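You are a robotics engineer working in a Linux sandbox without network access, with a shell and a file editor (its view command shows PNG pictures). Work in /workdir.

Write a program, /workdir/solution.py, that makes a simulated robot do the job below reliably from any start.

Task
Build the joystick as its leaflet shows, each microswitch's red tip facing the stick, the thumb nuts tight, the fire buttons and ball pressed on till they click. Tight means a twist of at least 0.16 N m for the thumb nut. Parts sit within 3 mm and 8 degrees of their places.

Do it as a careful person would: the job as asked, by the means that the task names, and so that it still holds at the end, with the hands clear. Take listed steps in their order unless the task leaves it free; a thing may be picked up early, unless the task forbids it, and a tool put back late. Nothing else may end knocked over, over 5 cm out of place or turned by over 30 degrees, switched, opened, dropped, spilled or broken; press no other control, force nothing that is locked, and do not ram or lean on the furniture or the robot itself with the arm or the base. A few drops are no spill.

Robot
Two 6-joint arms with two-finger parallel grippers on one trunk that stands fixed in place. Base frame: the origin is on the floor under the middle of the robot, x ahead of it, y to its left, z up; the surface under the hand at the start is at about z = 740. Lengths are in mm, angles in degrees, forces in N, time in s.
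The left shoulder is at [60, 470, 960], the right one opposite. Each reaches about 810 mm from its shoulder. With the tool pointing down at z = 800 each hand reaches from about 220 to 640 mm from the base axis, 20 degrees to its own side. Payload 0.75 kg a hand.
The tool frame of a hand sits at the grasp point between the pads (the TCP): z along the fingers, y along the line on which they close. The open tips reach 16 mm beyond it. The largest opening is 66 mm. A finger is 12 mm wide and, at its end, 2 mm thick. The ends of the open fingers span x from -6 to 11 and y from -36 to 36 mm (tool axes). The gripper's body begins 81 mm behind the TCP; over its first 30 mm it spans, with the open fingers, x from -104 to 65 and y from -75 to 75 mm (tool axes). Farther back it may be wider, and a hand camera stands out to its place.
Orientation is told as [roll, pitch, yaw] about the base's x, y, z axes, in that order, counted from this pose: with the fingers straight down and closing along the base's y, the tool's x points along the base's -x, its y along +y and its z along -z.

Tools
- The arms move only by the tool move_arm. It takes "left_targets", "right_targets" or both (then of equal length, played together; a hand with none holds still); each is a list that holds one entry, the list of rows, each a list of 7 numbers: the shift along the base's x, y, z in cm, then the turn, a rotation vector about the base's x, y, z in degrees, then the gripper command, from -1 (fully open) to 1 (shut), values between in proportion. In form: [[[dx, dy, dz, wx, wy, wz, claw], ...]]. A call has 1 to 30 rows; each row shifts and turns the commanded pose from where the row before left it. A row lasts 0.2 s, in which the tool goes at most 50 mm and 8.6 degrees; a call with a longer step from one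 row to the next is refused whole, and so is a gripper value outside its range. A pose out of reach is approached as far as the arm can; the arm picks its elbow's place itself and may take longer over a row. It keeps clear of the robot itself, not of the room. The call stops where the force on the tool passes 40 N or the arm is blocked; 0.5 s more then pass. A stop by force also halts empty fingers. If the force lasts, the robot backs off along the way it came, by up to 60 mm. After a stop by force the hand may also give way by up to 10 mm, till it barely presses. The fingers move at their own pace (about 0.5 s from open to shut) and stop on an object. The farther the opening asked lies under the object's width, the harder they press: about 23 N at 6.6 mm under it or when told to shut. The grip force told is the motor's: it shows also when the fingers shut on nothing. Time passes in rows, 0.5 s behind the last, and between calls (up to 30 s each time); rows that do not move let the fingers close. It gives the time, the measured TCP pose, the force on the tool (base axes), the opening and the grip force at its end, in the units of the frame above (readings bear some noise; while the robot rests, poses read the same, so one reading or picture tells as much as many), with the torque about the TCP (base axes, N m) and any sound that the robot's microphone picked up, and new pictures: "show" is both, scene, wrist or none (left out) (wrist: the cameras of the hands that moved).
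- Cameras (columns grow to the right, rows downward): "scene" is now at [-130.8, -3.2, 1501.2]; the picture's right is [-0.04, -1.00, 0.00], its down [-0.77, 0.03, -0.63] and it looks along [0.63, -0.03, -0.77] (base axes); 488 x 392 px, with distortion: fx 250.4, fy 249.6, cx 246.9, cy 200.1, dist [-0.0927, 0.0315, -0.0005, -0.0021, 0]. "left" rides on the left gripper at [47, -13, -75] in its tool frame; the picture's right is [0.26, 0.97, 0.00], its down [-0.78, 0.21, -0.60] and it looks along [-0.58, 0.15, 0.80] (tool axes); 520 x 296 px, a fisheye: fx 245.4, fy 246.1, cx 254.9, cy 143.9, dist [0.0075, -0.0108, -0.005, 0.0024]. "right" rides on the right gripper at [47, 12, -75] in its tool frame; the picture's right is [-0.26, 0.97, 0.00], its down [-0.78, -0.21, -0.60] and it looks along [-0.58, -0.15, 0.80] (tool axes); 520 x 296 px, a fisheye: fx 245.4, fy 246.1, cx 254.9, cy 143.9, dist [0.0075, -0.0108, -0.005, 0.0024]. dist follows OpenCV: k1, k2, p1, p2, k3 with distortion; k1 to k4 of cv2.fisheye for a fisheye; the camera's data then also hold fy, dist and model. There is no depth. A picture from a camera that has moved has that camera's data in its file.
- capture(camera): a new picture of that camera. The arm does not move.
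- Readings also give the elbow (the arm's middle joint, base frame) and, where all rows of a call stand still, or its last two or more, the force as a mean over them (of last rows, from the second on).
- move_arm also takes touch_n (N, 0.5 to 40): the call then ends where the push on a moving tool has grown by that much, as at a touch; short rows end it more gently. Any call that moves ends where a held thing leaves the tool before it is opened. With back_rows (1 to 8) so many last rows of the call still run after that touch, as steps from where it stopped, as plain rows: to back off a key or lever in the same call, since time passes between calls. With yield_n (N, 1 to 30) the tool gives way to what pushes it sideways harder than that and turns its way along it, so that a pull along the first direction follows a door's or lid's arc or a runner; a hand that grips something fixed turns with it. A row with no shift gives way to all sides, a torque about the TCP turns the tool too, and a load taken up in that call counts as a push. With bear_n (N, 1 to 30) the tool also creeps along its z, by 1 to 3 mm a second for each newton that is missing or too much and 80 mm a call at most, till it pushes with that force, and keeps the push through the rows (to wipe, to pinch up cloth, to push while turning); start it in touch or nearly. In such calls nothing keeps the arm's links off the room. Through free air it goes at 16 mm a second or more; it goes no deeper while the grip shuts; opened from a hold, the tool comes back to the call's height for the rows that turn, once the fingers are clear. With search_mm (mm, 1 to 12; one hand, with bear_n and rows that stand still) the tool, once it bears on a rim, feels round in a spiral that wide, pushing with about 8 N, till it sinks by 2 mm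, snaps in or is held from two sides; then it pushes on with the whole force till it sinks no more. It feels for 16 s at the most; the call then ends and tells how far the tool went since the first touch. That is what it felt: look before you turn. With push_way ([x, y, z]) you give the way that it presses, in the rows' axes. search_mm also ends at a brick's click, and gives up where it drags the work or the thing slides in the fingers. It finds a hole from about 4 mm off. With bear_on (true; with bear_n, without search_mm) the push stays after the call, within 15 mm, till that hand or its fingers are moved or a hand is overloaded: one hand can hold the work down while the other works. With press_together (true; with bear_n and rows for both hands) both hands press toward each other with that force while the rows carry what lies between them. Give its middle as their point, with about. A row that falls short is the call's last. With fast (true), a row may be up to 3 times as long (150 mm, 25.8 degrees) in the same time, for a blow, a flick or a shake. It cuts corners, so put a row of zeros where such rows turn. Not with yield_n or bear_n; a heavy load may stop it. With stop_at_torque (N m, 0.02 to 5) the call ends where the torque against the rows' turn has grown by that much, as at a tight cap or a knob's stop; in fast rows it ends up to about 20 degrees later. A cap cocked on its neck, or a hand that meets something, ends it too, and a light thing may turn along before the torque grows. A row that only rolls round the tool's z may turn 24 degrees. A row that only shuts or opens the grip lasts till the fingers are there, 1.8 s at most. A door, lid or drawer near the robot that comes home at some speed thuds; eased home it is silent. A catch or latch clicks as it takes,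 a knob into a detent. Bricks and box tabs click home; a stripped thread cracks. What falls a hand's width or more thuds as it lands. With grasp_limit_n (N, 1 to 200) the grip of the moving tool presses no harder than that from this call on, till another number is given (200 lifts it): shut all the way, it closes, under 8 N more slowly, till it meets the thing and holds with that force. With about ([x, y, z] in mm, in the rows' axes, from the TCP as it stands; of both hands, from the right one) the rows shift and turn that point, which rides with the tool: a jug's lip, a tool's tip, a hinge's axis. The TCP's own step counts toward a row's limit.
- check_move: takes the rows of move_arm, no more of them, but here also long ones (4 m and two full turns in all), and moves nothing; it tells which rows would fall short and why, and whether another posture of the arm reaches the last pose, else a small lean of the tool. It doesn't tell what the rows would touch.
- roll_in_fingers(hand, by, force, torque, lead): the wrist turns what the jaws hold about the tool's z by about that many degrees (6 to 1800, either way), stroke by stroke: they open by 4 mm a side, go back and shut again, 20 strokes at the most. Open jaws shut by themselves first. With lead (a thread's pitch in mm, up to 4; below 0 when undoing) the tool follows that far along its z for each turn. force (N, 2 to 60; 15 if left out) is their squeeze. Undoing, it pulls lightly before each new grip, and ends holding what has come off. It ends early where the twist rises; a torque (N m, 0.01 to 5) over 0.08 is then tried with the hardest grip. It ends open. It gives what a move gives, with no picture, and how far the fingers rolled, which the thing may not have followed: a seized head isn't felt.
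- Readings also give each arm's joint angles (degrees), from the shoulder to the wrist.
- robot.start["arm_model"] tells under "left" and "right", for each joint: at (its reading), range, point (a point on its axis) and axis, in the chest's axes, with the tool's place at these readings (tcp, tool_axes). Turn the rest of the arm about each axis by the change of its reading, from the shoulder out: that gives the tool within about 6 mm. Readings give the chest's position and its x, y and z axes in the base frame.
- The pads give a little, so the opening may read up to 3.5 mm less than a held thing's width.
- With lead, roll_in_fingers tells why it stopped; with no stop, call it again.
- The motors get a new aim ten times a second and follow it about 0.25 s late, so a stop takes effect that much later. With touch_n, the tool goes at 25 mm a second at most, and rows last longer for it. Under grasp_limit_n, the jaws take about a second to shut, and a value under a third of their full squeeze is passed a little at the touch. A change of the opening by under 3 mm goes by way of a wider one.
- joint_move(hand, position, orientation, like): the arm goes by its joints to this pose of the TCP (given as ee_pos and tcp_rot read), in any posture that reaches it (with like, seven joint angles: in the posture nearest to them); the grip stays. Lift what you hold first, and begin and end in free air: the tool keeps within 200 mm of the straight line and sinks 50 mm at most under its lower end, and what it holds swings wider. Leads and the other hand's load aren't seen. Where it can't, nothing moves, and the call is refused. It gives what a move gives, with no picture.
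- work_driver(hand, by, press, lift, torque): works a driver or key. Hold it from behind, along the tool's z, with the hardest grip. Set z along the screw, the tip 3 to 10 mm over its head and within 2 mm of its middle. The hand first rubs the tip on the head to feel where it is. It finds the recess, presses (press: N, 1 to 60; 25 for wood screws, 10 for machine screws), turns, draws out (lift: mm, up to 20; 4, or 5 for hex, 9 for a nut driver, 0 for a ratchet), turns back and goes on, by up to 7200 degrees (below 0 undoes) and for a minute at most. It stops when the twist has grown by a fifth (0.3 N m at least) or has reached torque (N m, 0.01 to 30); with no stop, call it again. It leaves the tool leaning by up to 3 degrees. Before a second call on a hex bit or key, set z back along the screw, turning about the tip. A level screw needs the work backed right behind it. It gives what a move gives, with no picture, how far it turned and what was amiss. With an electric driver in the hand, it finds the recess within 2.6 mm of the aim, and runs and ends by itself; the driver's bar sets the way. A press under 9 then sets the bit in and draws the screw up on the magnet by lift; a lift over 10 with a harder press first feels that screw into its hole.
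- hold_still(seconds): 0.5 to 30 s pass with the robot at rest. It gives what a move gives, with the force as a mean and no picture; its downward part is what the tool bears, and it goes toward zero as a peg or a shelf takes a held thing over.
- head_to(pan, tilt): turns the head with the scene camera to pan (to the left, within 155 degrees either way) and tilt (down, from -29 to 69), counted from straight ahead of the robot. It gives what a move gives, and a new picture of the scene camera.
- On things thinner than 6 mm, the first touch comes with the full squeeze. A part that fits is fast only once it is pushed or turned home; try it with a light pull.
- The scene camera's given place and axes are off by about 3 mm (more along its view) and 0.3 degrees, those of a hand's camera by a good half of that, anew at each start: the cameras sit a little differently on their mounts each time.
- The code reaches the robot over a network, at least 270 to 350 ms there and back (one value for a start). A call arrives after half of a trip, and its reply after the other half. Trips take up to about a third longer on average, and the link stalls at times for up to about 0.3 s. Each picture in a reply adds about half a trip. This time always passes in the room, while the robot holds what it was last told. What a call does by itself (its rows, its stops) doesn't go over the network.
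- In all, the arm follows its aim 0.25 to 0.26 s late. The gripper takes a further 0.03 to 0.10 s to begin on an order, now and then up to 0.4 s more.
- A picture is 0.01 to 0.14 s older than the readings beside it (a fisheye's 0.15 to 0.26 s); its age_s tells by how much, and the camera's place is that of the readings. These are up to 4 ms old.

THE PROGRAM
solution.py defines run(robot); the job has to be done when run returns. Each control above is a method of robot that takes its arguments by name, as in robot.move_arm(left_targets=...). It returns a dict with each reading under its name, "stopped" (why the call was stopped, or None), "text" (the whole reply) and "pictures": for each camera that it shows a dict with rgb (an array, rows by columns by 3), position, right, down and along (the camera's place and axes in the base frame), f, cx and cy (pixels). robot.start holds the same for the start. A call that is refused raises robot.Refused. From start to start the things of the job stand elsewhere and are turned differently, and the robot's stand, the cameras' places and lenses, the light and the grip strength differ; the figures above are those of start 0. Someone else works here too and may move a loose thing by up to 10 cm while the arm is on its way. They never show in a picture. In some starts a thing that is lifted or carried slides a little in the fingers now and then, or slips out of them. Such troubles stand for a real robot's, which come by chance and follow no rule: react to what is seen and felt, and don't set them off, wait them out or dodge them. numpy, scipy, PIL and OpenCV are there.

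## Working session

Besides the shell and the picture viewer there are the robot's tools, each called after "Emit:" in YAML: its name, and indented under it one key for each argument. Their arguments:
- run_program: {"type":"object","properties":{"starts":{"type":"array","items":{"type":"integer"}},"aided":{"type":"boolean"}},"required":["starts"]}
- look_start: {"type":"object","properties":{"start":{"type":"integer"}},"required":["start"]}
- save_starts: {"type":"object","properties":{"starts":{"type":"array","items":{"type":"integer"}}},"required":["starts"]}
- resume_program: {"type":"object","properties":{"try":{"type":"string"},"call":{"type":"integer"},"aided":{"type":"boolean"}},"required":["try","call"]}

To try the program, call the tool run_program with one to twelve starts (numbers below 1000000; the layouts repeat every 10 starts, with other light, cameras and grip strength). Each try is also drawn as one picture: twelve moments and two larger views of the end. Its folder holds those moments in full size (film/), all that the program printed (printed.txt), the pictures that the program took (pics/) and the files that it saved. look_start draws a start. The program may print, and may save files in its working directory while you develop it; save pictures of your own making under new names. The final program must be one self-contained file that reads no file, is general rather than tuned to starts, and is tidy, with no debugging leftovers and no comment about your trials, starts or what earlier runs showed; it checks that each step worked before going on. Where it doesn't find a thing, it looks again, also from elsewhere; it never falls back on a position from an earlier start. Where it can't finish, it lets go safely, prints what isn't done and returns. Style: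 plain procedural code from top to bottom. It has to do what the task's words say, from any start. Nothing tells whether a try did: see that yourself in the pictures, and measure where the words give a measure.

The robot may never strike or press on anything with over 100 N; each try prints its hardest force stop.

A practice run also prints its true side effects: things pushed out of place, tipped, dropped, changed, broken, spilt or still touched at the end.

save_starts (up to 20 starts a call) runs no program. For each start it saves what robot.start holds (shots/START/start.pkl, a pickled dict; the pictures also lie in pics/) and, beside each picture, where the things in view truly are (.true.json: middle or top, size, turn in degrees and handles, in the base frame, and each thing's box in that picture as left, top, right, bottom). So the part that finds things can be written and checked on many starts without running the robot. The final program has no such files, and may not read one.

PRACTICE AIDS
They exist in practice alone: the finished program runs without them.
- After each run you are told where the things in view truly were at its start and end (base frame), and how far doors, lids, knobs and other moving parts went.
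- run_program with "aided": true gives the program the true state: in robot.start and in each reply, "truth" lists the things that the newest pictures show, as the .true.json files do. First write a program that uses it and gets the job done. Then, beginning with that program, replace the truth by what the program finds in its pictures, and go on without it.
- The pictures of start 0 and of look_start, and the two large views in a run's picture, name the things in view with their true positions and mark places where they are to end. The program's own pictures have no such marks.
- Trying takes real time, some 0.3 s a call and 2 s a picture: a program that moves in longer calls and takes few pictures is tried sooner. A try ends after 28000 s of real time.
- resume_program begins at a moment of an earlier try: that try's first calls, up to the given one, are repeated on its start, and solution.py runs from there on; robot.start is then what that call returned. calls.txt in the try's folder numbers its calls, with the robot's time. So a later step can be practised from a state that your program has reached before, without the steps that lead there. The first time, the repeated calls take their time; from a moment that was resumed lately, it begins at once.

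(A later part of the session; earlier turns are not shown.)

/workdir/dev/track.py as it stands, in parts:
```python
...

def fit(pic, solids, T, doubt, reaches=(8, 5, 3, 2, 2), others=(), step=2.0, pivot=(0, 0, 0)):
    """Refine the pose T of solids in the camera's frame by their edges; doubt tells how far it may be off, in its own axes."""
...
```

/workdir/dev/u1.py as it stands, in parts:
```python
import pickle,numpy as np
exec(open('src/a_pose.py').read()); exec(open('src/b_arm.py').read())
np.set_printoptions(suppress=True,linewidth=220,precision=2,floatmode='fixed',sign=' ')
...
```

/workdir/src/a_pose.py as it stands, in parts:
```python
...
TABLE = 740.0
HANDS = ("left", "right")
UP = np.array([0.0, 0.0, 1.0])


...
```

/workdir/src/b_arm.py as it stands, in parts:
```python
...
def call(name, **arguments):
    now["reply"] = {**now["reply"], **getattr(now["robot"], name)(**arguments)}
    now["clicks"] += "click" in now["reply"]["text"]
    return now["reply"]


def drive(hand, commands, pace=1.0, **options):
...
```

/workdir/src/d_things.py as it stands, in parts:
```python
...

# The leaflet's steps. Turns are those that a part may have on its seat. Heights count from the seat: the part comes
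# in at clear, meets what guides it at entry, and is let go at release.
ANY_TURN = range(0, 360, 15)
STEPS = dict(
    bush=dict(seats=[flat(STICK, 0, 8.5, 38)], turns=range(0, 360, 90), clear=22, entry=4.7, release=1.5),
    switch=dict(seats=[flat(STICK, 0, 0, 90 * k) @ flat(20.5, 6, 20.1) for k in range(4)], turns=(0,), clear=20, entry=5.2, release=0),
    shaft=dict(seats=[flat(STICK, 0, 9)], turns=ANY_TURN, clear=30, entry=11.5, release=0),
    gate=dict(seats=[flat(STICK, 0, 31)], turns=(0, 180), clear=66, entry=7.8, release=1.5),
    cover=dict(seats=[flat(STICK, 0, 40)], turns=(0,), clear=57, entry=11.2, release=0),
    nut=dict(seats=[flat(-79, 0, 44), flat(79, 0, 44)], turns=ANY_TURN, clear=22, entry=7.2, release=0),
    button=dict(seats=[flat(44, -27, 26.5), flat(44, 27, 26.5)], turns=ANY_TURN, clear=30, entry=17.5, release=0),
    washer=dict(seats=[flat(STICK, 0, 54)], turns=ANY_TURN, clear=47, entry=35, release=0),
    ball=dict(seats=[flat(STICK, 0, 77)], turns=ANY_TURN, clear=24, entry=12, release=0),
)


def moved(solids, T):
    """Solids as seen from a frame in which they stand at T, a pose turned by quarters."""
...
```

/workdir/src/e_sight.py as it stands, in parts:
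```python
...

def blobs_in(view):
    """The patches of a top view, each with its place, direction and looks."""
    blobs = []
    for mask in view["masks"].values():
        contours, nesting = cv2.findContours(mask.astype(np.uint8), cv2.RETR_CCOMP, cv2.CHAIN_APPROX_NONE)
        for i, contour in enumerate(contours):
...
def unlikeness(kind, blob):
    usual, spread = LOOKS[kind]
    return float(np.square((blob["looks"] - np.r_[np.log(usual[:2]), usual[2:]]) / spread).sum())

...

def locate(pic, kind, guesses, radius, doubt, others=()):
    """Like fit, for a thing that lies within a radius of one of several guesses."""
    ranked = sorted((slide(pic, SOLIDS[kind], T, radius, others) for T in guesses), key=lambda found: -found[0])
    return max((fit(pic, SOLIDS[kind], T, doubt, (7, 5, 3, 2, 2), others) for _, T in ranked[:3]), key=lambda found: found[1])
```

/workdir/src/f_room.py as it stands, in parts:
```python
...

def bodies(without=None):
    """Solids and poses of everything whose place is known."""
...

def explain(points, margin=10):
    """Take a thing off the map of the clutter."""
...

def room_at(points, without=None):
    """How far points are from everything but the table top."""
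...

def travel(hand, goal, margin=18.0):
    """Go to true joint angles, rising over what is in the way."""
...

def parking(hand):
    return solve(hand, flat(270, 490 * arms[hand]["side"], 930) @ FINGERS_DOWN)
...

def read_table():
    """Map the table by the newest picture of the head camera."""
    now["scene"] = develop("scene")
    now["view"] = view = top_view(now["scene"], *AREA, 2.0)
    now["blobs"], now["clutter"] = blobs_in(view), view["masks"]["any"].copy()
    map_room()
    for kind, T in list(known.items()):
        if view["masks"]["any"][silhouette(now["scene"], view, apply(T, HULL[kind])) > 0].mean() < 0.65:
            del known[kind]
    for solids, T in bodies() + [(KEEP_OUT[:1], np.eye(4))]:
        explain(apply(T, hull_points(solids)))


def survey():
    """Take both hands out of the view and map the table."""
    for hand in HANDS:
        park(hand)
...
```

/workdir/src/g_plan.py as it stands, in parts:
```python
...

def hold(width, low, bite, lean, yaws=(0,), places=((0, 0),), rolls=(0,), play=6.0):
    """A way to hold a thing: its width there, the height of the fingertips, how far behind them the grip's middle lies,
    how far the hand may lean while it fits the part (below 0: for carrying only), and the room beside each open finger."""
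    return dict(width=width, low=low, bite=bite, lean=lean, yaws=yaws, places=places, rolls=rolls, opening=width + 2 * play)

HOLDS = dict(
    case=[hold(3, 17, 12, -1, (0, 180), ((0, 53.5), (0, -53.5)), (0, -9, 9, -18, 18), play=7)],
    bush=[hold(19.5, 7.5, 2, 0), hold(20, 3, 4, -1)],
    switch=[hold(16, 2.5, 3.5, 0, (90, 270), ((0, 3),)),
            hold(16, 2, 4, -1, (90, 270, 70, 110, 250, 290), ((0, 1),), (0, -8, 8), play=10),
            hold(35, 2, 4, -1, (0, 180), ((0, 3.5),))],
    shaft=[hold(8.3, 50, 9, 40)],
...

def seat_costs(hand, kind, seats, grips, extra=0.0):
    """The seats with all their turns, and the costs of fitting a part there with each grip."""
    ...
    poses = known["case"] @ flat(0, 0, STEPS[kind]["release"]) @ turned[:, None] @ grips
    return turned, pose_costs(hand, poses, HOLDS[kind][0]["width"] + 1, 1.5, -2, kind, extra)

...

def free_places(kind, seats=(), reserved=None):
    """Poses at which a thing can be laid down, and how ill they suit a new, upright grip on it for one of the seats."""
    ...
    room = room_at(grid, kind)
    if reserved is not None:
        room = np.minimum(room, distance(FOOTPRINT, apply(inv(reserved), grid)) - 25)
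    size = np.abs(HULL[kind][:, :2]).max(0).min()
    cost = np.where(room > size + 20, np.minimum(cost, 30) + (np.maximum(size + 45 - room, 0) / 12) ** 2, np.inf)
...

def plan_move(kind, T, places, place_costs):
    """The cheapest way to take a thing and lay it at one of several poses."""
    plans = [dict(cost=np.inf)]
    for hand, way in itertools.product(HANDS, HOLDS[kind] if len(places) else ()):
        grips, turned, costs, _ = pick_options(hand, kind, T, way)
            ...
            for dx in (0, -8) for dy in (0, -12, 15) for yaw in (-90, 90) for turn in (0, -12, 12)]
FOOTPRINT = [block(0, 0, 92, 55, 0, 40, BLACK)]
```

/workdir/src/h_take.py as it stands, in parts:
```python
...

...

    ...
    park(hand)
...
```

View /workdir/tmp/b.png

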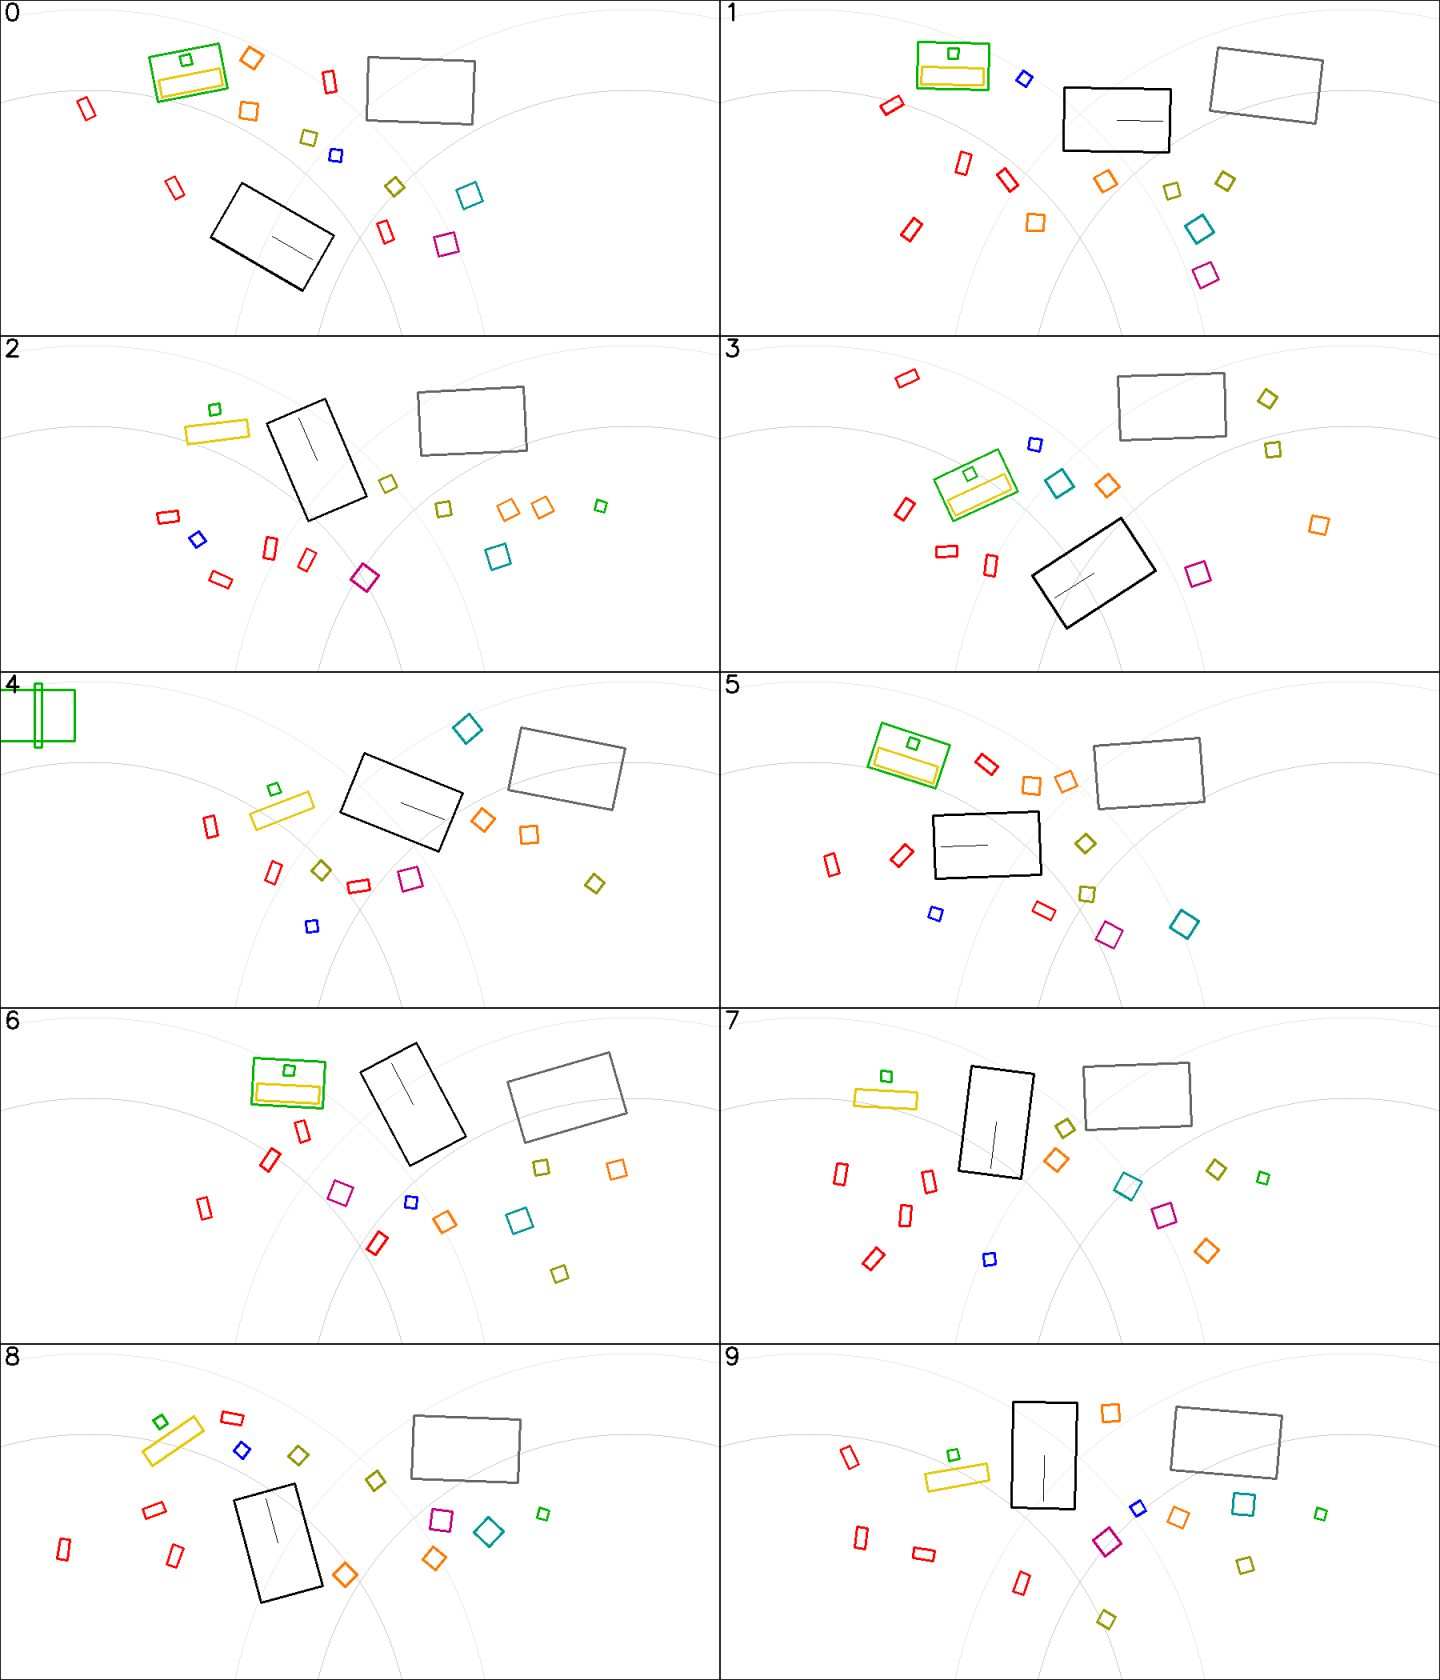

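View /workdir/tmp/a.png

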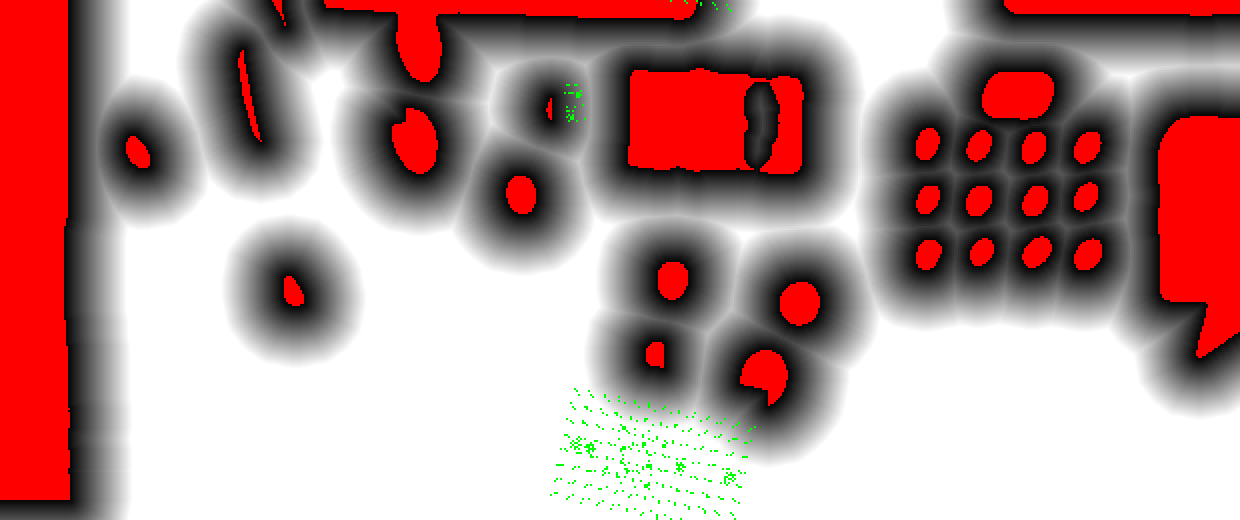

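```bash
cd /workdir && cp -r src tmp/src_ctx4 && python3 - <<'E'
import sys; sys.path.insert(0,'dev')
from sub import *
# ---- arm
sub('src/b_arm.py','''    now["reply"] = {**now["reply"], **getattr(now["robot"], name)(**arguments)}
''','''    try:
        now["reply"] = {**now["reply"], **getattr(now["robot"], name)(**arguments)}
    except now["robot"].Refused as refusal:
        raise Trouble(f"the robot refused a call: {refusal}") from None
''')
# ---- things
between('src/d_things.py','# The leaflet\'s steps.','def moved','''# The leaflet's steps. Turns are those that a part may have on its seat. Heights count from the seat: the part comes
# in at clear, meets what guides it at entry, is in below home, and is lowered to release. The fingers then open by gap.
ANY_TURN = range(0, 360, 15)
STEPS = {kind: dict(zip(("seats", "turns", "clear", "entry", "home", "release", "gap"), step)) for kind, step in dict(
    bush=([flat(STICK, 0, 8.5, 29)], range(0, 360, 90), 22, 4.7, 4.0, 3.2, 12),
    switch=([flat(STICK, 0, 0, 90 * k) @ flat(20.5, 6, 20.1) for k in range(4)], (0,), 20, 5.2, 2.0, 0, 3.2),
    shaft=([flat(STICK, 0, 9)], ANY_TURN, 30, 11.5, 3.0, 0, 14),
    gate=([flat(STICK, 0, 31)], (0, 180), 66, 7.8, 3.2, 1.5, 8),
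    cover=([flat(STICK, 0, 40)], (0,), 57, 11.2, 3.0, 0, 14),
    nut=([flat(-79, 0, 44), flat(79, 0, 44)], ANY_TURN, 22, 7.2, 6.3, 5, 18),
    button=([flat(44, -27, 26.5), flat(44, 27, 26.5)], ANY_TURN, 30, 17.5, 12, 0, 16),
    washer=([flat(STICK, 0, 54)], ANY_TURN, 47, 35, 2.5, 0, 16),
    ball=([flat(STICK, 0, 77)], ANY_TURN, 24, 12, 10, 0, 18),
).items()}


''')
# ---- sight
sub('src/e_sight.py','def locate(pic, kind, guesses','def locate(pic, solids, guesses')
sub('src/e_sight.py','slide(pic, SOLIDS[kind], T','slide(pic, solids, T'); sub('src/e_sight.py','fit(pic, SOLIDS[kind], T, doubt','fit(pic, solids, T, doubt')
sub('src/e_sight.py','''    return float(np.square((blob["looks"] - np.r_[np.log(usual[:2]), usual[2:]]) / spread).sum())''',
'''    terms = np.square((blob["looks"] - np.r_[np.log(usual[:2]), usual[2:]]) / spread)
    return float(terms[:2].sum() if kind == "case" and is_built("cover") else terms.sum())''')
sub('src/e_sight.py','''    blobs = []
    for mask in view["masks"].values():
''','''    blobs = []
    for mask in (mask & ~hidden for mask in view["masks"].values()):
''')
sub('src/e_sight.py','def blobs_in(view):','def blobs_in(view, hidden=np.False_):')
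# ---- room
between('src/f_room.py','def explain(','def room_at','''def covered(points, margin):
    """The cells of the head camera's map that lie within a margin of a thing."""
    size = 2 * int(margin / now["view"]["cell"]) + 1
    return cv2.dilate(silhouette(now["scene"], now["view"], points), np.ones((size, size), np.uint8)) > 0


def explain(points):
    """Take a thing off the map of the clutter, with the slivers that it leaves there."""
    near = covered(points, 10)
    count, patches = cv2.connectedComponents(now["clutter"].astype(np.uint8))
    inside, whole = (np.bincount(cells, minlength=count) for cells in (patches[near], patches.ravel()))
    now["clutter"] &= ~(near | (inside > 0.6 * whole)[patches] & covered(points, 24))
    map_room()


''')
between('src/f_room.py','def travel(','def parking','''def route(hand, goal, margin):
    """Joint angles that lead to a goal, rising over what is in the way."""
    start, held = joints(hand), arms[hand]["held"]
    points = np.vstack([*hand_points(opening(hand)), *([apply(held["pose"], HULL[held["kind"]])] if held else [])])
    lowest = [spread(forward(hand, q), points)[:, 2].min() for q in (start, goal)]
    for level in np.arange(TABLE + 45, TABLE + 260, 15):
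        ups = [[lifted(hand, q, h) for h in np.linspace(0, max(level - low, 0), 2 + int(max(level - low, 0) / 30))]
               for q, low in zip((start, goal), lowest)]
        X = spread(forward(hand, np.linspace(ups[0][-1], ups[1][-1], 30)), points)
        if np.minimum(room_at(X, held and held["kind"]), X[..., 2] - TABLE - 15).min() > margin:
            break
    return ups[0][1:] + ups[1][::-1]


def travel(hand, goal, margin=18.0):
    """Go to true joint angles. An arm that is stopped tries once more, higher and slower."""
    if not (step_to(hand, route(hand, goal, margin), pace=0.6 if arms[hand]["held"] else 1.0)
            or step_to(hand, route(hand, goal, margin + 15), pace=0.25)):
        raise Trouble(f"the {hand} arm was stopped on its way")


''')
between('src/f_room.py','def read_table','def survey','''def read_table():
    """Map the table by the newest picture of the head camera. What is not where it was is no longer known."""
    now["scene"] = develop("scene")
    now["view"] = view = top_view(now["scene"], *AREA, 2.0)
    now["clutter"] = view["masks"]["any"].copy()
    for kind, T in list(known.items()):
        if now["clutter"][covered(apply(T, HULL[kind]), 0)].mean() < 0.65:
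            del known[kind]
    now["blobs"] = blobs_in(view)
    if "case" in known:
        now["blobs"] += blobs_in(view, covered(apply(known["case"], HULL["case"]), 6))
    for solids, T in bodies() + [(KEEP_OUT[:1], np.eye(4))]:
        explain(apply(T, hull_points(solids)))


''')
sub('src/f_room.py','''def bodies(without=None):''','''def assembly():
    """The solids of the case and of what is built into it, as far as they can show."""
    solids = SOLIDS["case"] + [s for kind, seat in built for s in moved(SOLIDS[kind], seat)]
    return [s for s in solids if s["z"][1] > 39 or not is_built("cover")]


def bodies(without=None):''')
# ---- plan
sub('src/g_plan.py','rolls=(0,), play=6.0):','rolls=(0,), play=6.0, give=4.5):')
sub('src/g_plan.py','''    how far the hand may lean while it fits the part (below 0: for carrying only), and the room beside each open finger."""
    return dict(width=width, low=low, bite=bite, lean=lean, yaws=yaws, places=places, rolls=rolls, opening=width + 2 * play)''',
'''    how far the hand may lean while it fits the part (below 0: for carrying only), the room beside each open finger,
    and how far under the width the opening may read."""
    return dict(width=width, low=low, bite=bite, lean=lean, yaws=yaws, places=places, rolls=rolls,
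                opening=width + 2 * play, least=width - give)''')
sub('src/g_plan.py','play=7)]','play=7, give=2.7)]'); sub('src/g_plan.py','((0, 3.5),))]','((0, 3.5),), give=9)]')
sub('src/g_plan.py','hold(19.5, 7.5, 2, 0)','hold(19.5, 8.3, 1.7, 0)')
sub('src/g_plan.py','''    return turned, pose_costs(hand, poses, HOLDS''','''    if is_built("cover"):
        extra = extra + 1.5 * np.abs(poses[..., :3, 0] @ known["case"][:3, 0])   # the boss stays in the camera's view
    if kind == "nut":
        extra = extra + np.maximum(solve(hand, poses)[..., 5] + 50, 0) / 40   # the wrist has room for a stroke
    return turned, pose_costs(hand, poses, HOLDS''')
sub('src/g_plan.py','def free_places(kind, seats=(), reserved=None):','def free_places(kind, seats=(), reserved=()):')
sub('src/g_plan.py','''    if reserved is not None:
        room = np.minimum(room, distance(FOOTPRINT, apply(inv(reserved), grid)) - 25)
''','''    for T in [*reserved, *[known["case"]] * (kind != "case")]:
        room = np.minimum(room, distance(FOOTPRINT, apply(inv(T), grid)) - 28)
''')
sub('src/g_plan.py','def plan_move(kind, T, places, place_costs):','def plan_move(kind, T, places, place_costs, hands=HANDS):')
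sub('src/g_plan.py','itertools.product(HANDS, HOLDS[kind] if','itertools.product(hands, HOLDS[kind] if')
# ---- take
between('src/h_take.py','def candidates','def study_case','''def candidates(kind, pic, blobs, near):
    """Guesses at a thing's pose from a picture's patches: the likely ones first, among those the nearest to a place."""
    eye, guesses = pic["pose"][:3, 3], []
    middle = lying_height(kind) + HULL[kind][:, 2].max() / 2

    def rank(blob):
        shunned = sum(norm(blob["at"] - place) < 30 for place in now["shunned"])
        return max(unlikeness(kind, blob), 5) + norm(blob["at"] - near) / 100 + 6 * shunned

    for blob in sorted(blobs, key=rank):
        at = blob["at"] - (blob["at"] - eye[:2]) * (middle - TABLE - 6) / (eye[2] - TABLE)
        taken = [distance(FOOTPRINT, apply(inv(known["case"]), (*at, TABLE + 5))) < 8] if "case" in known and kind != "case" else []
        if unlikeness(kind, blob) < 30 and not any(taken + [norm(at - T[:2, 3]) < 15 for T in guesses]):
            guesses.append(flat(*at, lying_height(kind), blob["yaw"]))
    return guesses


def reach_to(hand, T):
    return norm(T[:2, 3] - arms[hand]["shoulder"][:2])


def nearest_hand(T):
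    return min(HANDS, key=lambda hand: (bool(arms[hand]["held"]), reach_to(hand, T)))


def examine(hand, kind, guess, heading=None, sure=False):
    """Look at a place from close by. Gives the thing's pose if it lies there. Views of the case also calibrate the arm."""
    for other in HANDS:
        if other != hand:
            park(other)
    pic = look_at(hand, guess[:3, 3] + (45 if kind == "case" and is_built("shaft") else 10) * UP, 1.45 if kind in LARGE else 1.1, heading)
    if kind in ("case", "gate"):
        yaws = [turn + flip for turn in ((-4, 0, 4) if sure else range(-10, 11, 4)) for flip in ((0,) if sure or kind == "gate" else (0, 180))]
    else:
        yaws = [0] if kind in ROUND else range(0, 360, 5 if kind == "cover" else 12)
    solids, doubt = (assembly(), (10, 10, 10, 3, 3, 8)) if kind == "case" else (SOLIDS[kind], (8, 8, 0.5, 0.3, 0.3, 8))
    T, quality, information = locate(pic, solids, [guess @ flat(0, 0, 0, yaw) for yaw in yaws], 38, doubt)
    if quality < GOOD_FIT["cover" if kind == "case" and is_built("cover") else kind]:
        return None
    if kind == "case" and not built:
        T = add_sighting(hand, pic, T, information, now["case moves"])
    if kind == "gate" and not now["gate taken"]:
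        stand = SOLIDS["rest"] + moved(SOLIDS["shaft"], SHAFT_ON_REST) * (not now["shaft taken"])
        T = max(T @ TURNS["gate"], key=lambda M: fit(pic, stand, M, (1, 1, 1, 0.5, 0.5, 1), (3, 2), [(SOLIDS["gate"], T)])[1])
        known["rest"] = T
    return flat(*T[:2, 3], guess[2, 3], yaw_of(T))


def guesses_at(kind, near):
    """Places where a thing may lie: as the head sees the table, and then as the hands see it from above."""
    yield from candidates(kind, now["scene"], now["blobs"], near)[:6]
    for place in sorted(itertools.product((330, 540), range(-280, 500, 180)), key=lambda place: norm(np.subtract(place, near))):
        hand = nearest_hand(flat(*place))
        park(HANDS[hand == "left"])
        pic = look_at(hand, np.r_[place, TABLE], 2.2)
        yield from candidates(kind, pic, blobs_in(top_view(pic, np.subtract(place, 140), (280, 280), 2.0)), place)[:2]


def find(kind, near=(300, 0)):
    """The pose of a thing: the patches that look like it are examined in turn."""
    for guess in guesses_at(kind, near):
        T = examine(nearest_hand(guess), kind, guess)
        if T is not None:
            explain(apply(T, HULL[kind]))
            return T
    raise Trouble(f"no {kind} is to be seen")


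''')
sub('src/h_take.py','''    park(hand)
    if seen < 2:
        raise Trouble("the case is not where it was")
''','''    if seen < 2:
        lose_case()
''')
sub('src/h_take.py','def study_case(','''def lose_case():
    del known["case"]
    raise Trouble("the case is not where it was")


def study_case(''')
between('src/h_take.py','def check_grip','def see_held','''def is_gripped(hand):
    way = arms[hand]["held"]["way"]
    return way["least"] < opening(hand) < way["opening"] - 3


def check_grip(hand):
    if not is_gripped(hand):
        kind, arms[hand]["held"] = arms[hand]["held"]["kind"], None
        raise Trouble(f"the {kind} has slipped out of the fingers")


def grip(hand, kind, way, pose, lift):
    """Shut the fingers on a thing that has this pose in the tool frame, and lift it."""
    start = tool(hand)
    set_fingers(hand, 0)
    arms[hand]["held"] = dict(kind=kind, way=way, pose=pose, gripped=pose)
    stuck = is_gripped(hand) and lift > 0 and not glide(hand, raised(start, lift), pace=0.15)
    if stuck:
        glide(hand, start, pace=0.15, free=False)
    if stuck or not is_gripped(hand):
        let_go(hand, way["opening"])
        raise Trouble(f"the {kind} did not come up")


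def take(plan, lift=22):
    """Check a thing's place from just above it, grip it and lift it."""
    hand, kind, way, T = plan["hand"], plan["kind"], plan["way"], plan["at"]
    hover = 26 if kind in ("case", "ball") else 16
    park(HANDS[hand == "left"])
    arms[hand]["claw"] = claw_for(way["opening"] + 14)
    travel(hand, solve(hand, raised(T @ plan["grip"], hover + 12)))
    solids = assembly() if kind == "case" else SOLIDS[kind]
    seen, quality, _ = locate(snap(hand), solids, [T], 12, (4, 4, 0.4, 0.3, 0.3, 4), bodies(kind))
    if quality < 0.7 * GOOD_FIT[kind]:
        known.pop("rest" if kind in ("shaft", "gate") else kind, None)
        raise Trouble(f"the {kind} is not where it was")
    goal = flat(*seen[:3, 3], yaw_of(T if kind in ROUND else seen)) @ plan["grip"]
    arms[hand]["claw"] = claw_for(way["opening"])
    glide(hand, raised(goal, hover))
    settle(hand, raised(goal, hover), 1.5, tries=2)
    glide(hand, raised(goal, 0.5), pace=0.2)
    settle(hand, goal, 1.0, tries=2)
    missed = apply(inv(tool(hand)), apply(goal, TIP)) - TIP
    if norm(missed) > 5:
        raise Trouble(f"the fingers did not get down to the {kind}")
    grip(hand, kind, way, frame(missed * (1, 0, 1)) @ inv(plan["grip"]), lift)
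    now[kind + " taken"] = True


''')
sub('src/h_take.py','''    for other in HANDS:
        if other != hand:
            park(other)
    pic = look_at''','''    park(HANDS[hand == "left"])
    pic = look_at''')
sub('src/h_take.py','park(HANDS[hand == "left"])','park(OTHER[hand])',0)
sub('src/a_pose.py','HANDS = ("left", "right")\n','HANDS = ("left", "right")\nOTHER = dict(left="right", right="left")\n')
# ---- setup
sub('src/i_setup.py','''"clicks": 0, "gate taken": False, "shaft taken": False})''','''"clicks": 0, "shunned": [],
                "gate taken": False, "shaft taken": False, "unchecked": None})''')
between('src/i_setup.py','def get_bearings',None,'''def get_bearings():
    """Map the table, and find the case and the parts rest anew if they are not where they were."""
    survey()
    if "case" not in known:
        now["case moves"] += 1
        known["case"] = find("case")
        if not sightings[1:]:
            nearest = nearest_hand(known["case"])
            study_case(nearest, (60, -60))
            study_case(OTHER[nearest], (70, -70, 0))
        survey()
    if "rest" not in known and not now["gate taken"]:
        find("gate")
        survey()
    if "case" not in known:
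        raise Trouble("the case is not where it was")


def shift(kind, T, places, place_costs, hands=HANDS):
    """Carry a thing to the best of several places."""
    plan = plan_move(kind, T, places, place_costs, hands)
    if not np.isfinite(plan["cost"]):
        now["shunned"].append(T[:2, 3])
        raise Trouble(f"there is no way to move the {kind}")
    take(plan)
    lay_down(plan["hand"], plan["to"])
    return plan


def clutter_near(poses, margin):
    """The clutter that lies within a margin of the case at any of these poses."""
    cells = np.c_[np.argwhere(now["clutter"]) * now["view"]["cell"] + now["view"]["corner"], np.full(now["clutter"].sum(), TABLE + 5)]
    cells = cells[np.linalg.norm(cells - poses[0][:3, 3], axis=1) < 350]
    cells = cells[np.min([distance(FOOTPRINT, apply(inv(T), cells)) for T in poses], 0) < margin]
    return cells[:, :2] if len(cells) > 20 else cells[:0, :2]


def clear_away(cells, reserved):
    """Move the part that lies on some cells of the map to a free place."""
    blob, kind = min(itertools.product(now["blobs"], ("bush", "switch", "nut", "button", "washer", "ball")),
                     key=lambda pair: unlikeness(pair[1], pair[0]) + np.linalg.norm(cells - pair[0]["at"], axis=1).min())
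    guesses = candidates(kind, now["scene"], [blob], blob["at"])
    T = examine(nearest_hand(guesses[0]), kind, guesses[0]) if guesses else None
    if T is None:
        raise Trouble("something unknown lies in the case's way")
    explain(apply(T, HULL[kind]))
    shift(kind, T, *free_places(kind, free_seats(kind), reserved))


def drags():
    """Straight ways over the table that bring the case near enough to a shoulder to be lifted: cost, hand and poses."""
    for hand, angle in itertools.product(HANDS, range(0, 360, 10)):
        poses = [flat(*length * spin(2, angle)[:2, 0]) @ known["case"] for length in range(0, 200, 12)]
        ends = [i for i, T in enumerate(poses) if reach_to(hand, T) < LIFTING_RANGE - 25]
        if ends:
            poses = poses[:ends[0] + 1]
            room = min(distance(solids, apply(inv(at) @ T, HULL["case"])).min() for solids, at in bodies("case") for T in poses[1:])
            cells = len(clutter_near(poses, 8))
            yield len(poses) / 6 + (cells > 0) * 3 + cells / 120 + 50 * (room < 8), hand, poses


def drag_case(hand, goal):
    plan = plan_move("case", known["case"], goal[None], np.zeros(1), [hand])
    if not np.isfinite(plan["cost"]):
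        raise Trouble("there is no way to move the case")
    take(plan, lift=0)
    glide(hand, flat(*(goal - known.pop("case"))[:2, 3], 1) @ tool(hand), pace=0.12, free=False)
    let_go(hand, plan["way"]["opening"], 45)


def bring_case():
    """One move toward having the case where both hands reach it: clear its way, drag it or carry it. Tells whether it is there."""
    get_bearings()
    stations, costs = (np.array(column) for column in zip(*STATIONS))
    if any(norm((T - known["case"])[:2, 3]) < 12 and abs(wrap(yaw_of(T) - yaw_of(known["case"]))) < 10 for T in stations):
        if not built:
            study_case("left", (-90, 0, 90, 160))
            study_case("right", (-90, 0, 90, 160))
        return True
    in_the_way = [clutter_near([T], 36) for T in stations]
    costs = costs + [4 * (len(cells) > 0) + len(cells) / 120 for cells in in_the_way]
    best = costs.argmin()
    hands = [hand for hand in HANDS if reach_to(hand, known["case"]) < LIFTING_RANGE]
    if not hands:
        _, hand, poses = min(drags(), key=lambda way: way[0])
        if len(clutter_near(poses, 8)):
            clear_away(clutter_near(poses, 8), [*poses, stations[best]])
        else:
            drag_case(hand, poses[-1])
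    elif len(in_the_way[best]):
        clear_away(in_the_way[best], [stations[best]])
    else:
        free = np.array([len(cells) == 0 for cells in in_the_way])
        known["case"] = shift("case", known["case"], stations[free], costs[free], hands)["to"]
        now["case moves"] += 1
    return False


''')
sub('src/g_plan.py','FOOTPRINT = [block(0, 0, 92, 55, 0, 40, BLACK)]\n','FOOTPRINT = [block(0, 0, 92, 55, 0, 40, BLACK)]\nLIFTING_RANGE = 578.0   # farther from its shoulder, an arm is too weak to lift the case\n')
sub('src/g_plan.py','def seat_costs(','''def free_seats(kind):
    return np.array([seat for seat in STEPS[kind]["seats"] if all(other != kind or norm((seat - T)[:3, 3]) > 1 for other, T in built)])


def seat_costs(''')
# ---- fit
between('src/j_fit.py','def assembly','def see_case','')
sub('src/j_fit.py','''    if quality < 0.45:
        raise Trouble("the case is not where it was")
''','''    if quality < (0.35 if is_built("cover") else 0.45):
        lose_case()
''')
between('src/j_fit.py','def enter(',None,'''def start_thread(hand, seat):
    """Turn the held nut on its stud. If it does not sink, it is turned back. Tells whether it has caught."""
    roll = joints(hand)[5]
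    step_to(hand, np.r_[swung(hand, joints(hand), 1.5)[:5], min(roll + STROKE, 160)], free=False)
    if height_of(hand, seat) < STEPS["nut"]["home"]:
        return True
    step_to(hand, np.r_[joints(hand)[:5], roll], free=False)
    return False


def enter(hand, seat):
    """Feel about the seat's middle till the held part goes in."""
    kind = arms[hand]["held"]["kind"]
    entry, home, release = (STEPS[kind][name] for name in ("entry", "home", "release"))
    for radius in (1.2, 1.6, 2.2, 1.4, 2.6):
        for _ in range(2):
            step_to(hand, swung(hand, solve(hand, over(hand, seat, entry)), -5.5), pace=0.2)
            look_down(hand, seat)
            if norm(part_error(hand, seat)[:2]) < 5 and 2 < height_of(hand, seat) - entry < 10:
                break
        line_up(hand, over(hand, seat, entry))
        step_to(hand, swung(hand, joints(hand), height_of(hand, seat) - entry + 2), pace=0.1, free=False)
        for push in (2.5, 3.0):
            if height_of(hand, seat) > entry - 1.4:
                rub(hand, seat, radius, push)
        check_grip(hand)
        if kind == "nut":
            if height_of(hand, seat) < entry - 0.4 and start_thread(hand, seat):
                return
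        elif height_of(hand, seat) < entry - 1.1:
            for _ in range(3):
                if sink(hand, seat, release) < home:
                    return
                rub(hand, seat, radius, 2.5)
    raise Trouble(f"the {kind} does not go in")


''')
sub('src/j_fit.py','def see_case(','STROKE = 220.0   # how far the wrist turns a nut at a time\n\n\ndef see_case(')
E
cat > src/k_finish.py <<'E'
# ------------------------------------------------------------------------- bringing a part home

TIGHT = 0.2   # the twist, in N m, that a nut is tightened to


def look_again(hand, roll=None):
    """Take a picture of the part that was let go last, from where the fingers rose to."""
    goal = solve(hand, known["case"] @ now["unchecked"]["view"])
    if norm((forward(hand, goal) - tool(hand))[:3, 3]) > 12:
        travel(hand, goal, margin=4)
    elif abs(goal[5] - joints(hand)[5]) > 5:
        step_to(hand, np.r_[joints(hand)[:5], goal[5]])
    set_fingers(hand, 60)
    return snap(hand)


def see_fitted(hand):
    """The pose, counted from its seat, of the part that was let go last; None if it is not to be seen there."""
    (kind, seat), pic = built[-1], look_again(hand)
    see_case(hand, pic, seat)
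    home, others = known["case"] @ seat, [body for i, body in enumerate(bodies()) if i != len(built)]
    T, quality, _ = fit(pic, SOLIDS[kind], home, (1, 1, 2, 1, 1, 1), (6, 4, 3, 2, 2), others)
    for lift in (2, 6):
        askew, better, _ = fit(pic, SOLIDS[kind], raised(home, lift), (4, 4, 3, 15, 15, 8), (10, 8, 6, 4, 3, 2, 2), others)
        if better > quality + 0.1:
            T, quality = askew, better - 0.1
    return inv(home) @ T if quality > 0.7 * GOOD_FIT[kind] else None


def touch_top(hand, point):
    """Set the shut fingertips on a point from above."""
    poses = np.array([flat(*point, yaw) @ FINGERS_DOWN @ frame(-np.array(TIP)) for yaw in ANY_TURN])
    cost = pose_costs(hand, raised(poses, 4), 0, 3, -2, extra=np.abs(solve(hand, poses)[:, 5] - joints(hand)[5]) / 100)
    if not np.isfinite(cost.min()):
        raise Trouble("a part in the case is out of reach")
    goal = poses[cost.argmin()]
    if built[-1][0] in ("gate", "cover", "washer"):
        glide(hand, raised(tool(hand), 30))
    glide(hand, raised(tool(hand), max(0, goal[2, 3] + 12 - tool(hand)[2, 3])))
    arms[hand]["claw"] = 1.0
    travel(hand, solve(hand, raised(goal, 7)), margin=2)
    settle(hand, raised(goal, 7))
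    glide(hand, raised(goal, -2.5), pace=0.1, free=False)


def bear(hand, force):
    """Push straight down with about that force."""
    q = joints(hand)
    step_to(hand, q - 0.0573 * force * SOFTNESS * jacobian(hand, q, TIP)[2], pace=0.15, free=False)


def tamp(hand, pose):
    """Set the fingers on the highest spot of a part that lies askew, and stir it toward the middle of its seat."""
    kind, seat = built[-1]
    points = apply(known["case"] @ seat @ pose, HULL[kind] * (0.7, 0.7, 1))
    touch_top(hand, points[points[:, 2].argmax()])
    middle, there = swung(hand, joints(hand), 2.5), -(known["case"] @ seat)[:2, :2] @ pose[:2, 3]
    spots = [there * k for k in np.linspace(0, 1, 6)] + [there + 1.6 * spin(2, angle)[:2, 0] for angle in range(0, 720, 40)] + [there]
    step_to(hand, [middle + wrist_turns(hand, middle, np.r_[spot, 0, 0], TIP) for spot in spots], free=False)
    bear(hand, 5)
    glide(hand, raised(tool(hand), 30), pace=0.3)


def press_till_click(hand):
    """Push harder and harder on what is under the fingers, till it clicks."""
    for force in (8, 14, 20, 26, 30):
        if not now["clicks"]:
            bear(hand, force)


def grip_nut(hand, seat, height, offset):
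    """Look at the nut on its stud, take the case to lie under it, and grip it at an offset from the wrist's axis."""
    home = known["case"] @ seat
    T, quality, _ = locate(look_again(hand), SOLIDS["nut"], [raised(home, height)], 14, (4, 4, 1.5, 0.5, 0.5, 1), bodies()[:len(built)])
    if quality < 0.7 * GOOD_FIT["nut"]:
        if see_fitted(hand) is None:
            built.pop()
            now["unchecked"] = None
        raise Trouble("the nut is not where it was")
    known["case"] = flat(*(T - home)[:2, 3]) @ known["case"]
    goal = flat(*T[:2, 3], T[2, 3] + 23.5, yaw_of(tool(hand) @ FINGERS_DOWN)) @ FINGERS_DOWN @ flat(-offset, 0)
    arms[hand]["claw"] = claw_for(40)
    glide(hand, raised(goal, 0.5), pace=0.2)
    settle(hand, goal, 0.6, (0, 0, 12), 2)
    set_fingers(hand, 0)
    step_to(hand, swung(hand, joints(hand), 1.0), free=False)
    return T[2, 3] - home[2, 3]


def roll(hand, angle, rest, **options):
    """Turn the wrist and rest for some rows. Gives the twist that the wrist then reads, or None if it was stopped."""
    turned = drive(hand, [arms[hand]["command"] + np.eye(6)[5] * angle] * rest, **options)
    return now["reply"][hand + "_wrist_torque"][2] if turned else None


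def screw_down(hand, seat):
    """Turn the nut down in long strokes, and then in short ones till the wrist reads a twist of TIGHT beyond its friction."""
    state, idle = now["unchecked"], [0.07] * 3
    for _ in range(22):
        state["height"] = grip_nut(hand, seat, state["height"], TIP[0] if state["seated"] else 0.8)
        twist = 0.0
        if state["seated"]:
            for _ in range(7):
                twist = max(twist, (roll(hand, 6, 7) or 0) - np.median(idle))
                if twist >= TIGHT:
                    break
            state["seated"] = twist > 0.1
        else:
            reading = roll(hand, min(STROKE, 165 - joints(hand)[5]), 3, stop_at_torque=0.1)
            state["seated"] = reading is None or reading > 0.19
            idle += [] if state["seated"] else [reading]
        step_to(hand, joints(hand), free=False)
        let_go(hand, 40, 18)
        state["twists"].append(twist)
        if twist >= TIGHT or sum(twist >= 0.17 for twist in state["twists"]) >= 3:
            return
    raise Trouble("the nut does not get tight")


def take_back(hand, pose):
    """Grip the part that was let go last as it was held, and lift it off its seat."""
    (kind, seat), held = built[-1], now["unchecked"]["held"]
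    goal = known["case"] @ seat @ flat(*pose[:3, 3], 0 if kind in ROUND else yaw_of(pose)) @ inv(held["pose"])
    set_fingers(hand, held["way"]["width"] + STEPS[kind]["gap"] / 2 + 3)
    glide(hand, raised(goal, 14))
    settle(hand, raised(goal, 14))
    glide(hand, goal, pace=0.1, free=False)
    built.pop()
    now["unchecked"] = None
    grip(hand, kind, held["way"], held["pose"], 15)


def bring_home(hand):
    """Check the part that was let go last, and screw, press or tamp it till it sits as it should."""
    kind, seat = built[-1]
    if kind == "nut":
        screw_down(hand, seat)
    for tries in range(5):
        pose = see_fitted(hand)
        if pose is None:
            if now["unchecked"].setdefault("missed", tries) < tries:
                built.pop()
                now["unchecked"] = None
                raise Trouble(f"the {kind} is not on its seat")
            now["unchecked"]["view"] = now["unchecked"]["view"] @ frame((-12, 0, -8))
        elif kind in ("button", "ball") and not now["clicks"]:
            touch_top(hand, apply(known["case"] @ seat @ pose, (0, 0, HULL[kind][:, 2].max())))
            press_till_click(hand)
            glide(hand, raised(tool(hand), 25), pace=0.3)
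        elif kind in ("shaft", "nut", "button", "ball") or (norm(pose[:2, 3]) < 2.5 and pose[2, 3] < 2.5 and tilt_of(pose) < 7):
            now["unchecked"] = None
            return
        elif tries < 3:
            tamp(hand, pose)
        else:
            take_back(hand, pose)
            break
    raise Trouble(f"the {kind} does not sit as it should")


E
cat > src/l_job.py <<'E'
# ------------------------------------------------------------------------------------- the whole job

def holder():
    return next((hand for hand in HANDS if arms[hand]["held"]), None)


def fetch(kind):
    """Take a part in a grip that fits it into the case. If it lies where no such grip is to be had, it is laid elsewhere first."""
    seats, near = free_seats(kind), (300, 0)
    for _ in range(3):
        get_bearings()
        T = known["rest"] @ SHAFT_ON_REST if kind == "shaft" else find(kind, near)
        plan = plan_direct(kind, T, seats)
        if plan["cost"] < (np.inf if kind == "shaft" else 7):
            break
        if kind == "shaft":
            raise Trouble("the shaft is out of reach")
        near = shift(kind, T, *free_places(kind, seats))["to"][:2, 3]
    else:
        raise Trouble(f"there is no way to fit the {kind}")
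    if kind == "cover":   # it will hide the case, which is therefore looked at now, from the same posture
        park(OTHER[plan["hand"]])
        travel(plan["hand"], solve(plan["hand"], raised(known["case"] @ seats[0], 18) @ plan["grip"]))
        see_case(plan["hand"], snap(plan["hand"]), seats[0])
    take(plan)


def put_in(hand):
    """Carry the held part over its seat, feel it in and let it go."""
    held = arms[hand]["held"]
    kind = held["kind"]
    turned, costs = seat_costs(hand, kind, free_seats(kind), inv(held["pose"])[None])
    if not np.isfinite(costs.min()):
        raise Trouble(f"the {kind} cannot be fitted as it is held")
    seat = turned[costs.argmin()]
    park(OTHER[hand])
    travel(hand, solve(hand, over(hand, seat, STEPS[kind]["clear"])))
    look_down(hand, seat)
    now["clicks"] = 0
    enter(hand, seat)
    if kind in ("button", "ball"):
        press_till_click(hand)
    rise = 40 if kind == "shaft" else 20 if kind == "nut" else 30
    view, height = raised(inv(known["case"]) @ over(hand, seat, STEPS[kind]["release"]), rise), height_of(hand, seat)
    built.append((kind, seat))
    now["unchecked"] = dict(hand=hand, held=held, view=view, height=height, seated=False, twists=[])
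    let_go(hand, opening(hand) + STEPS[kind]["gap"], rise)


def build_in(kind):
    """Build in the next part of a kind, going on from where the last try ended. Tells whether all of that kind are in."""
    if not now["unchecked"]:
        if not holder():
            fetch(kind)
        put_in(holder())
    bring_home(now["unchecked"]["hand"])
    return not len(free_seats(kind))


def put_away(hand):
    """Lay the held thing on a free place; the shaft goes back on its rest."""
    held = arms[hand]["held"]
    kind = held["kind"]
    if kind == "shaft" and "rest" in known:
        places, costs = known["rest"] @ SHAFT_ON_REST @ TURNS[kind], 0.0
    else:
        places, costs = free_places(kind)
    if not len(places):
        raise Trouble(f"there is no room to lay the {kind} down")
    lay_down(hand, places[pose_costs(hand, places @ inv(held["pose"]), held["way"]["opening"], 10, -20, kind, costs).argmin()])
    now[kind + " taken"] = kind != "shaft"


def recover(trouble):
    """After a mishap, look over the table again. Unless only the case was lost, a held part is laid down to be taken anew."""
    print(f"Trying again, as {trouble}.")
    case_lost = "case" not in known
    get_bearings()
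    hand = holder()
    if hand:
        check_grip(hand)
        if arms[hand]["held"]["kind"] != "shaft" and (not case_lost or arms[hand]["held"]["kind"] == "cover"):
            put_away(hand)


def persist(action, *arguments):
    """Repeat an action till it tells that it is done, and put up with some mishaps."""
    trouble, mishaps = None, 0
    for _ in range(30):
        try:
            if trouble:
                recover(trouble)
            trouble = None
            if action(*arguments):
                return
        except Trouble as mishap:
            trouble, mishaps = mishap, mishaps + 1
            if mishaps > 7:
                break
    raise trouble or Trouble("a step does not come to an end")


def stand_clear():
    """Lay down what is held and take both hands away."""
    for hand in HANDS:
        try:
            if arms[hand]["held"]:
                put_away(hand)
            park(hand)
        except Trouble as trouble:
            print(f"The {hand} hand is not clear: {trouble}.")


def run(robot):
    try:
        wake_up(robot)
        persist(bring_case)
        for kind in STEPS:
            persist(build_in, kind)
        print("The joystick is built.")
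    except Trouble as trouble:
        left = [kind for kind in STEPS if len(free_seats(kind)) or (now["unchecked"] and built[-1][0] == kind)]
        print(f"Stopped, as {trouble}. Not done: {', '.join(left)}.")
    stand_clear()
E
sed -i 's/def look_again(hand, roll=None)/def look_again(hand)/' src/k_finish.py
cat > dev/x2.py <<'E'
def _tool_axes(hand, e): return (inv(tool(hand))[:3, :3] @ known['case'][:3, :3] @ (e*(1, 1, 0)))[:2]
def _cp(prefix): checkpoint('%s_%d' % (prefix, D['n']))
def _tr(kind, seat): 
    c = true_of('case'); t = true_of(kind, (known['case'] @ seat)[:3, 3]) if 'case' in known else []
    if not (c and t): return t, c
    return 'true', (inv(flat(*c[0][0][:2], 740, c[0][1]) @ seat) @ np.r_[t[0][0], 1])[:3], 'yaw %.0f' % wrap(t[0][1] - c[0][1] - yaw_of(seat)), 'tilt', t[0][2], 'case', c[0][0][:2], c[0][1]
_wrap('enter', lambda h, s: (D.update(seat=s), log('ENTER', arms[h]['held']['kind'], h, pose6(s), 'err', part_error(h, s), 'in hand', arms[h]['held']['pose'][:3, 3], 'q', joints(h).round())), lambda r, h, s: (D.pop('seat'), log('IN', part_error(h, s))))
_wrap('put_in', lambda h: _cp('put_' + arms[h]['held']['kind']))
_wrap('bring_home', lambda h: _cp('home_' + built[-1][0]), lambda r, h: (log('DONE', built[-1][0]), _cp('done_' + built[-1][0])))
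_wrap('bring_case', None, lambda r: (log('CASE', r, pose6(known['case']) if 'case' in known else None, true_of('case')), _cp('ready' if r else 'case')))
_wrap('line_up', lambda h, g: D.update(n0=D['n']), lambda r, h, g: log('  lined', part_error(h, D['seat']), D['n']-D['n0']))
_wrap('see_fitted', None, lambda r, h: log('FITTED', built[-1][0], None if r is None else six(r), *_tr(*built[-1])))
_wrap('bear', None, lambda r, h, f: log('BEAR', f, force(h), apply(inv(known['case']) @ tool(h), TIP), 'clicks', now['clicks']))
_wrap('tamp', lambda h, p: log('TAMP'))
_wrap('take_back', lambda h, p: log('TAKE BACK'))
_wrap('rub', lambda h, s, r, p: log('  rub', r))
_wrap('drag_case', lambda h, g: log('DRAG', h, pose6(known['case']), pose6(g)), lambda r, h, g: log(' dragged'))
_wrap('grip_nut', None, lambda r, h, s, *a: log('NUT', r, opening(h), *_tr('nut', s)))
_wrap('roll', None, lambda r, h, a, *x, **k: log(' roll', a, r))
_wrap('recover', lambda t: (D.pop('seat', 0), log('TROUBLE', t, '@', ' < '.join(f.name for f in traceback.extract_tb(t.__traceback__)[::-1] if f.name != 'g'))))
_wrap('examine', None, lambda r, h, k, g, *a, **x: log(' examine', h, k, pose6(g), None if r is None else pose6(r), true_of(k, g[:3, 3])))
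_step_to = step_to
def step_to(hand, path, free=True, **k):
    r = _step_to(hand, path, free, **k)
    if not free and 'seat' in D and arms[hand]['held'] and 'case' in known: log('   at', part_error(hand, D['seat']), 'F', force(hand).round())
    return r
_run = run
def run(robot):
    try: _run(robot)
    except Exception: log(traceback.format_exc())
    log('END', [k for k, _ in built])
E
cat > dev/r9.py <<'E'
def run(robot):
    try:
        restore(robot, '/workdir/runs/034_start8/cp_near.pkl'); hand = now['hand']; now.update(shunned=[], unchecked=None)
        f = open('/workdir/runs/035_start8/moves.pkl', 'rb')
        try:
            while True: m = pickle.load(f)
        except EOFError: pass
        arms[hand]['command'] = m['c1']; D['n'] = 733; let_go(hand, 40, 40); built.append(('nut', STEPS['nut']['seats'][now['i']])); del known['case']
        for kind in ('nut', 'button', 'washer', 'ball'): persist(build_in, kind)
        stand_clear()
    except Exception as e: log(traceback.format_exc())
E
./build.sh dev/dbg.py dev/x2.py dev/r9.py; python3 -m pyflakes solution.py 2>/dev/null | head; tail -2 runs/035_start8/calls.txt; grep -n "locate(" src/*.py | cut -c1-120
```

```text
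732 1537.8 s move_arm
733 1539.1 s move_arm
src/e_sight.py:137:def locate(pic, solids, guesses, radius, doubt, others=()):
src/h_take.py:45:    T, quality, information = locate(pic, solids, [guess @ flat(0, 0, 0, yaw) for yaw in yaws], 38, dou
src/h_take.py:126:    seen, quality, _ = locate(snap(hand), solids, [T], 12, (4, 4, 0.4, 0.3, 0.3, 4), bodies(kind))
src/k_finish.py:74:    T, quality, _ = locate(look_again(hand), SOLIDS["nut"], [raised(home, height)], 14, (4, 4, 1.5, 0
```

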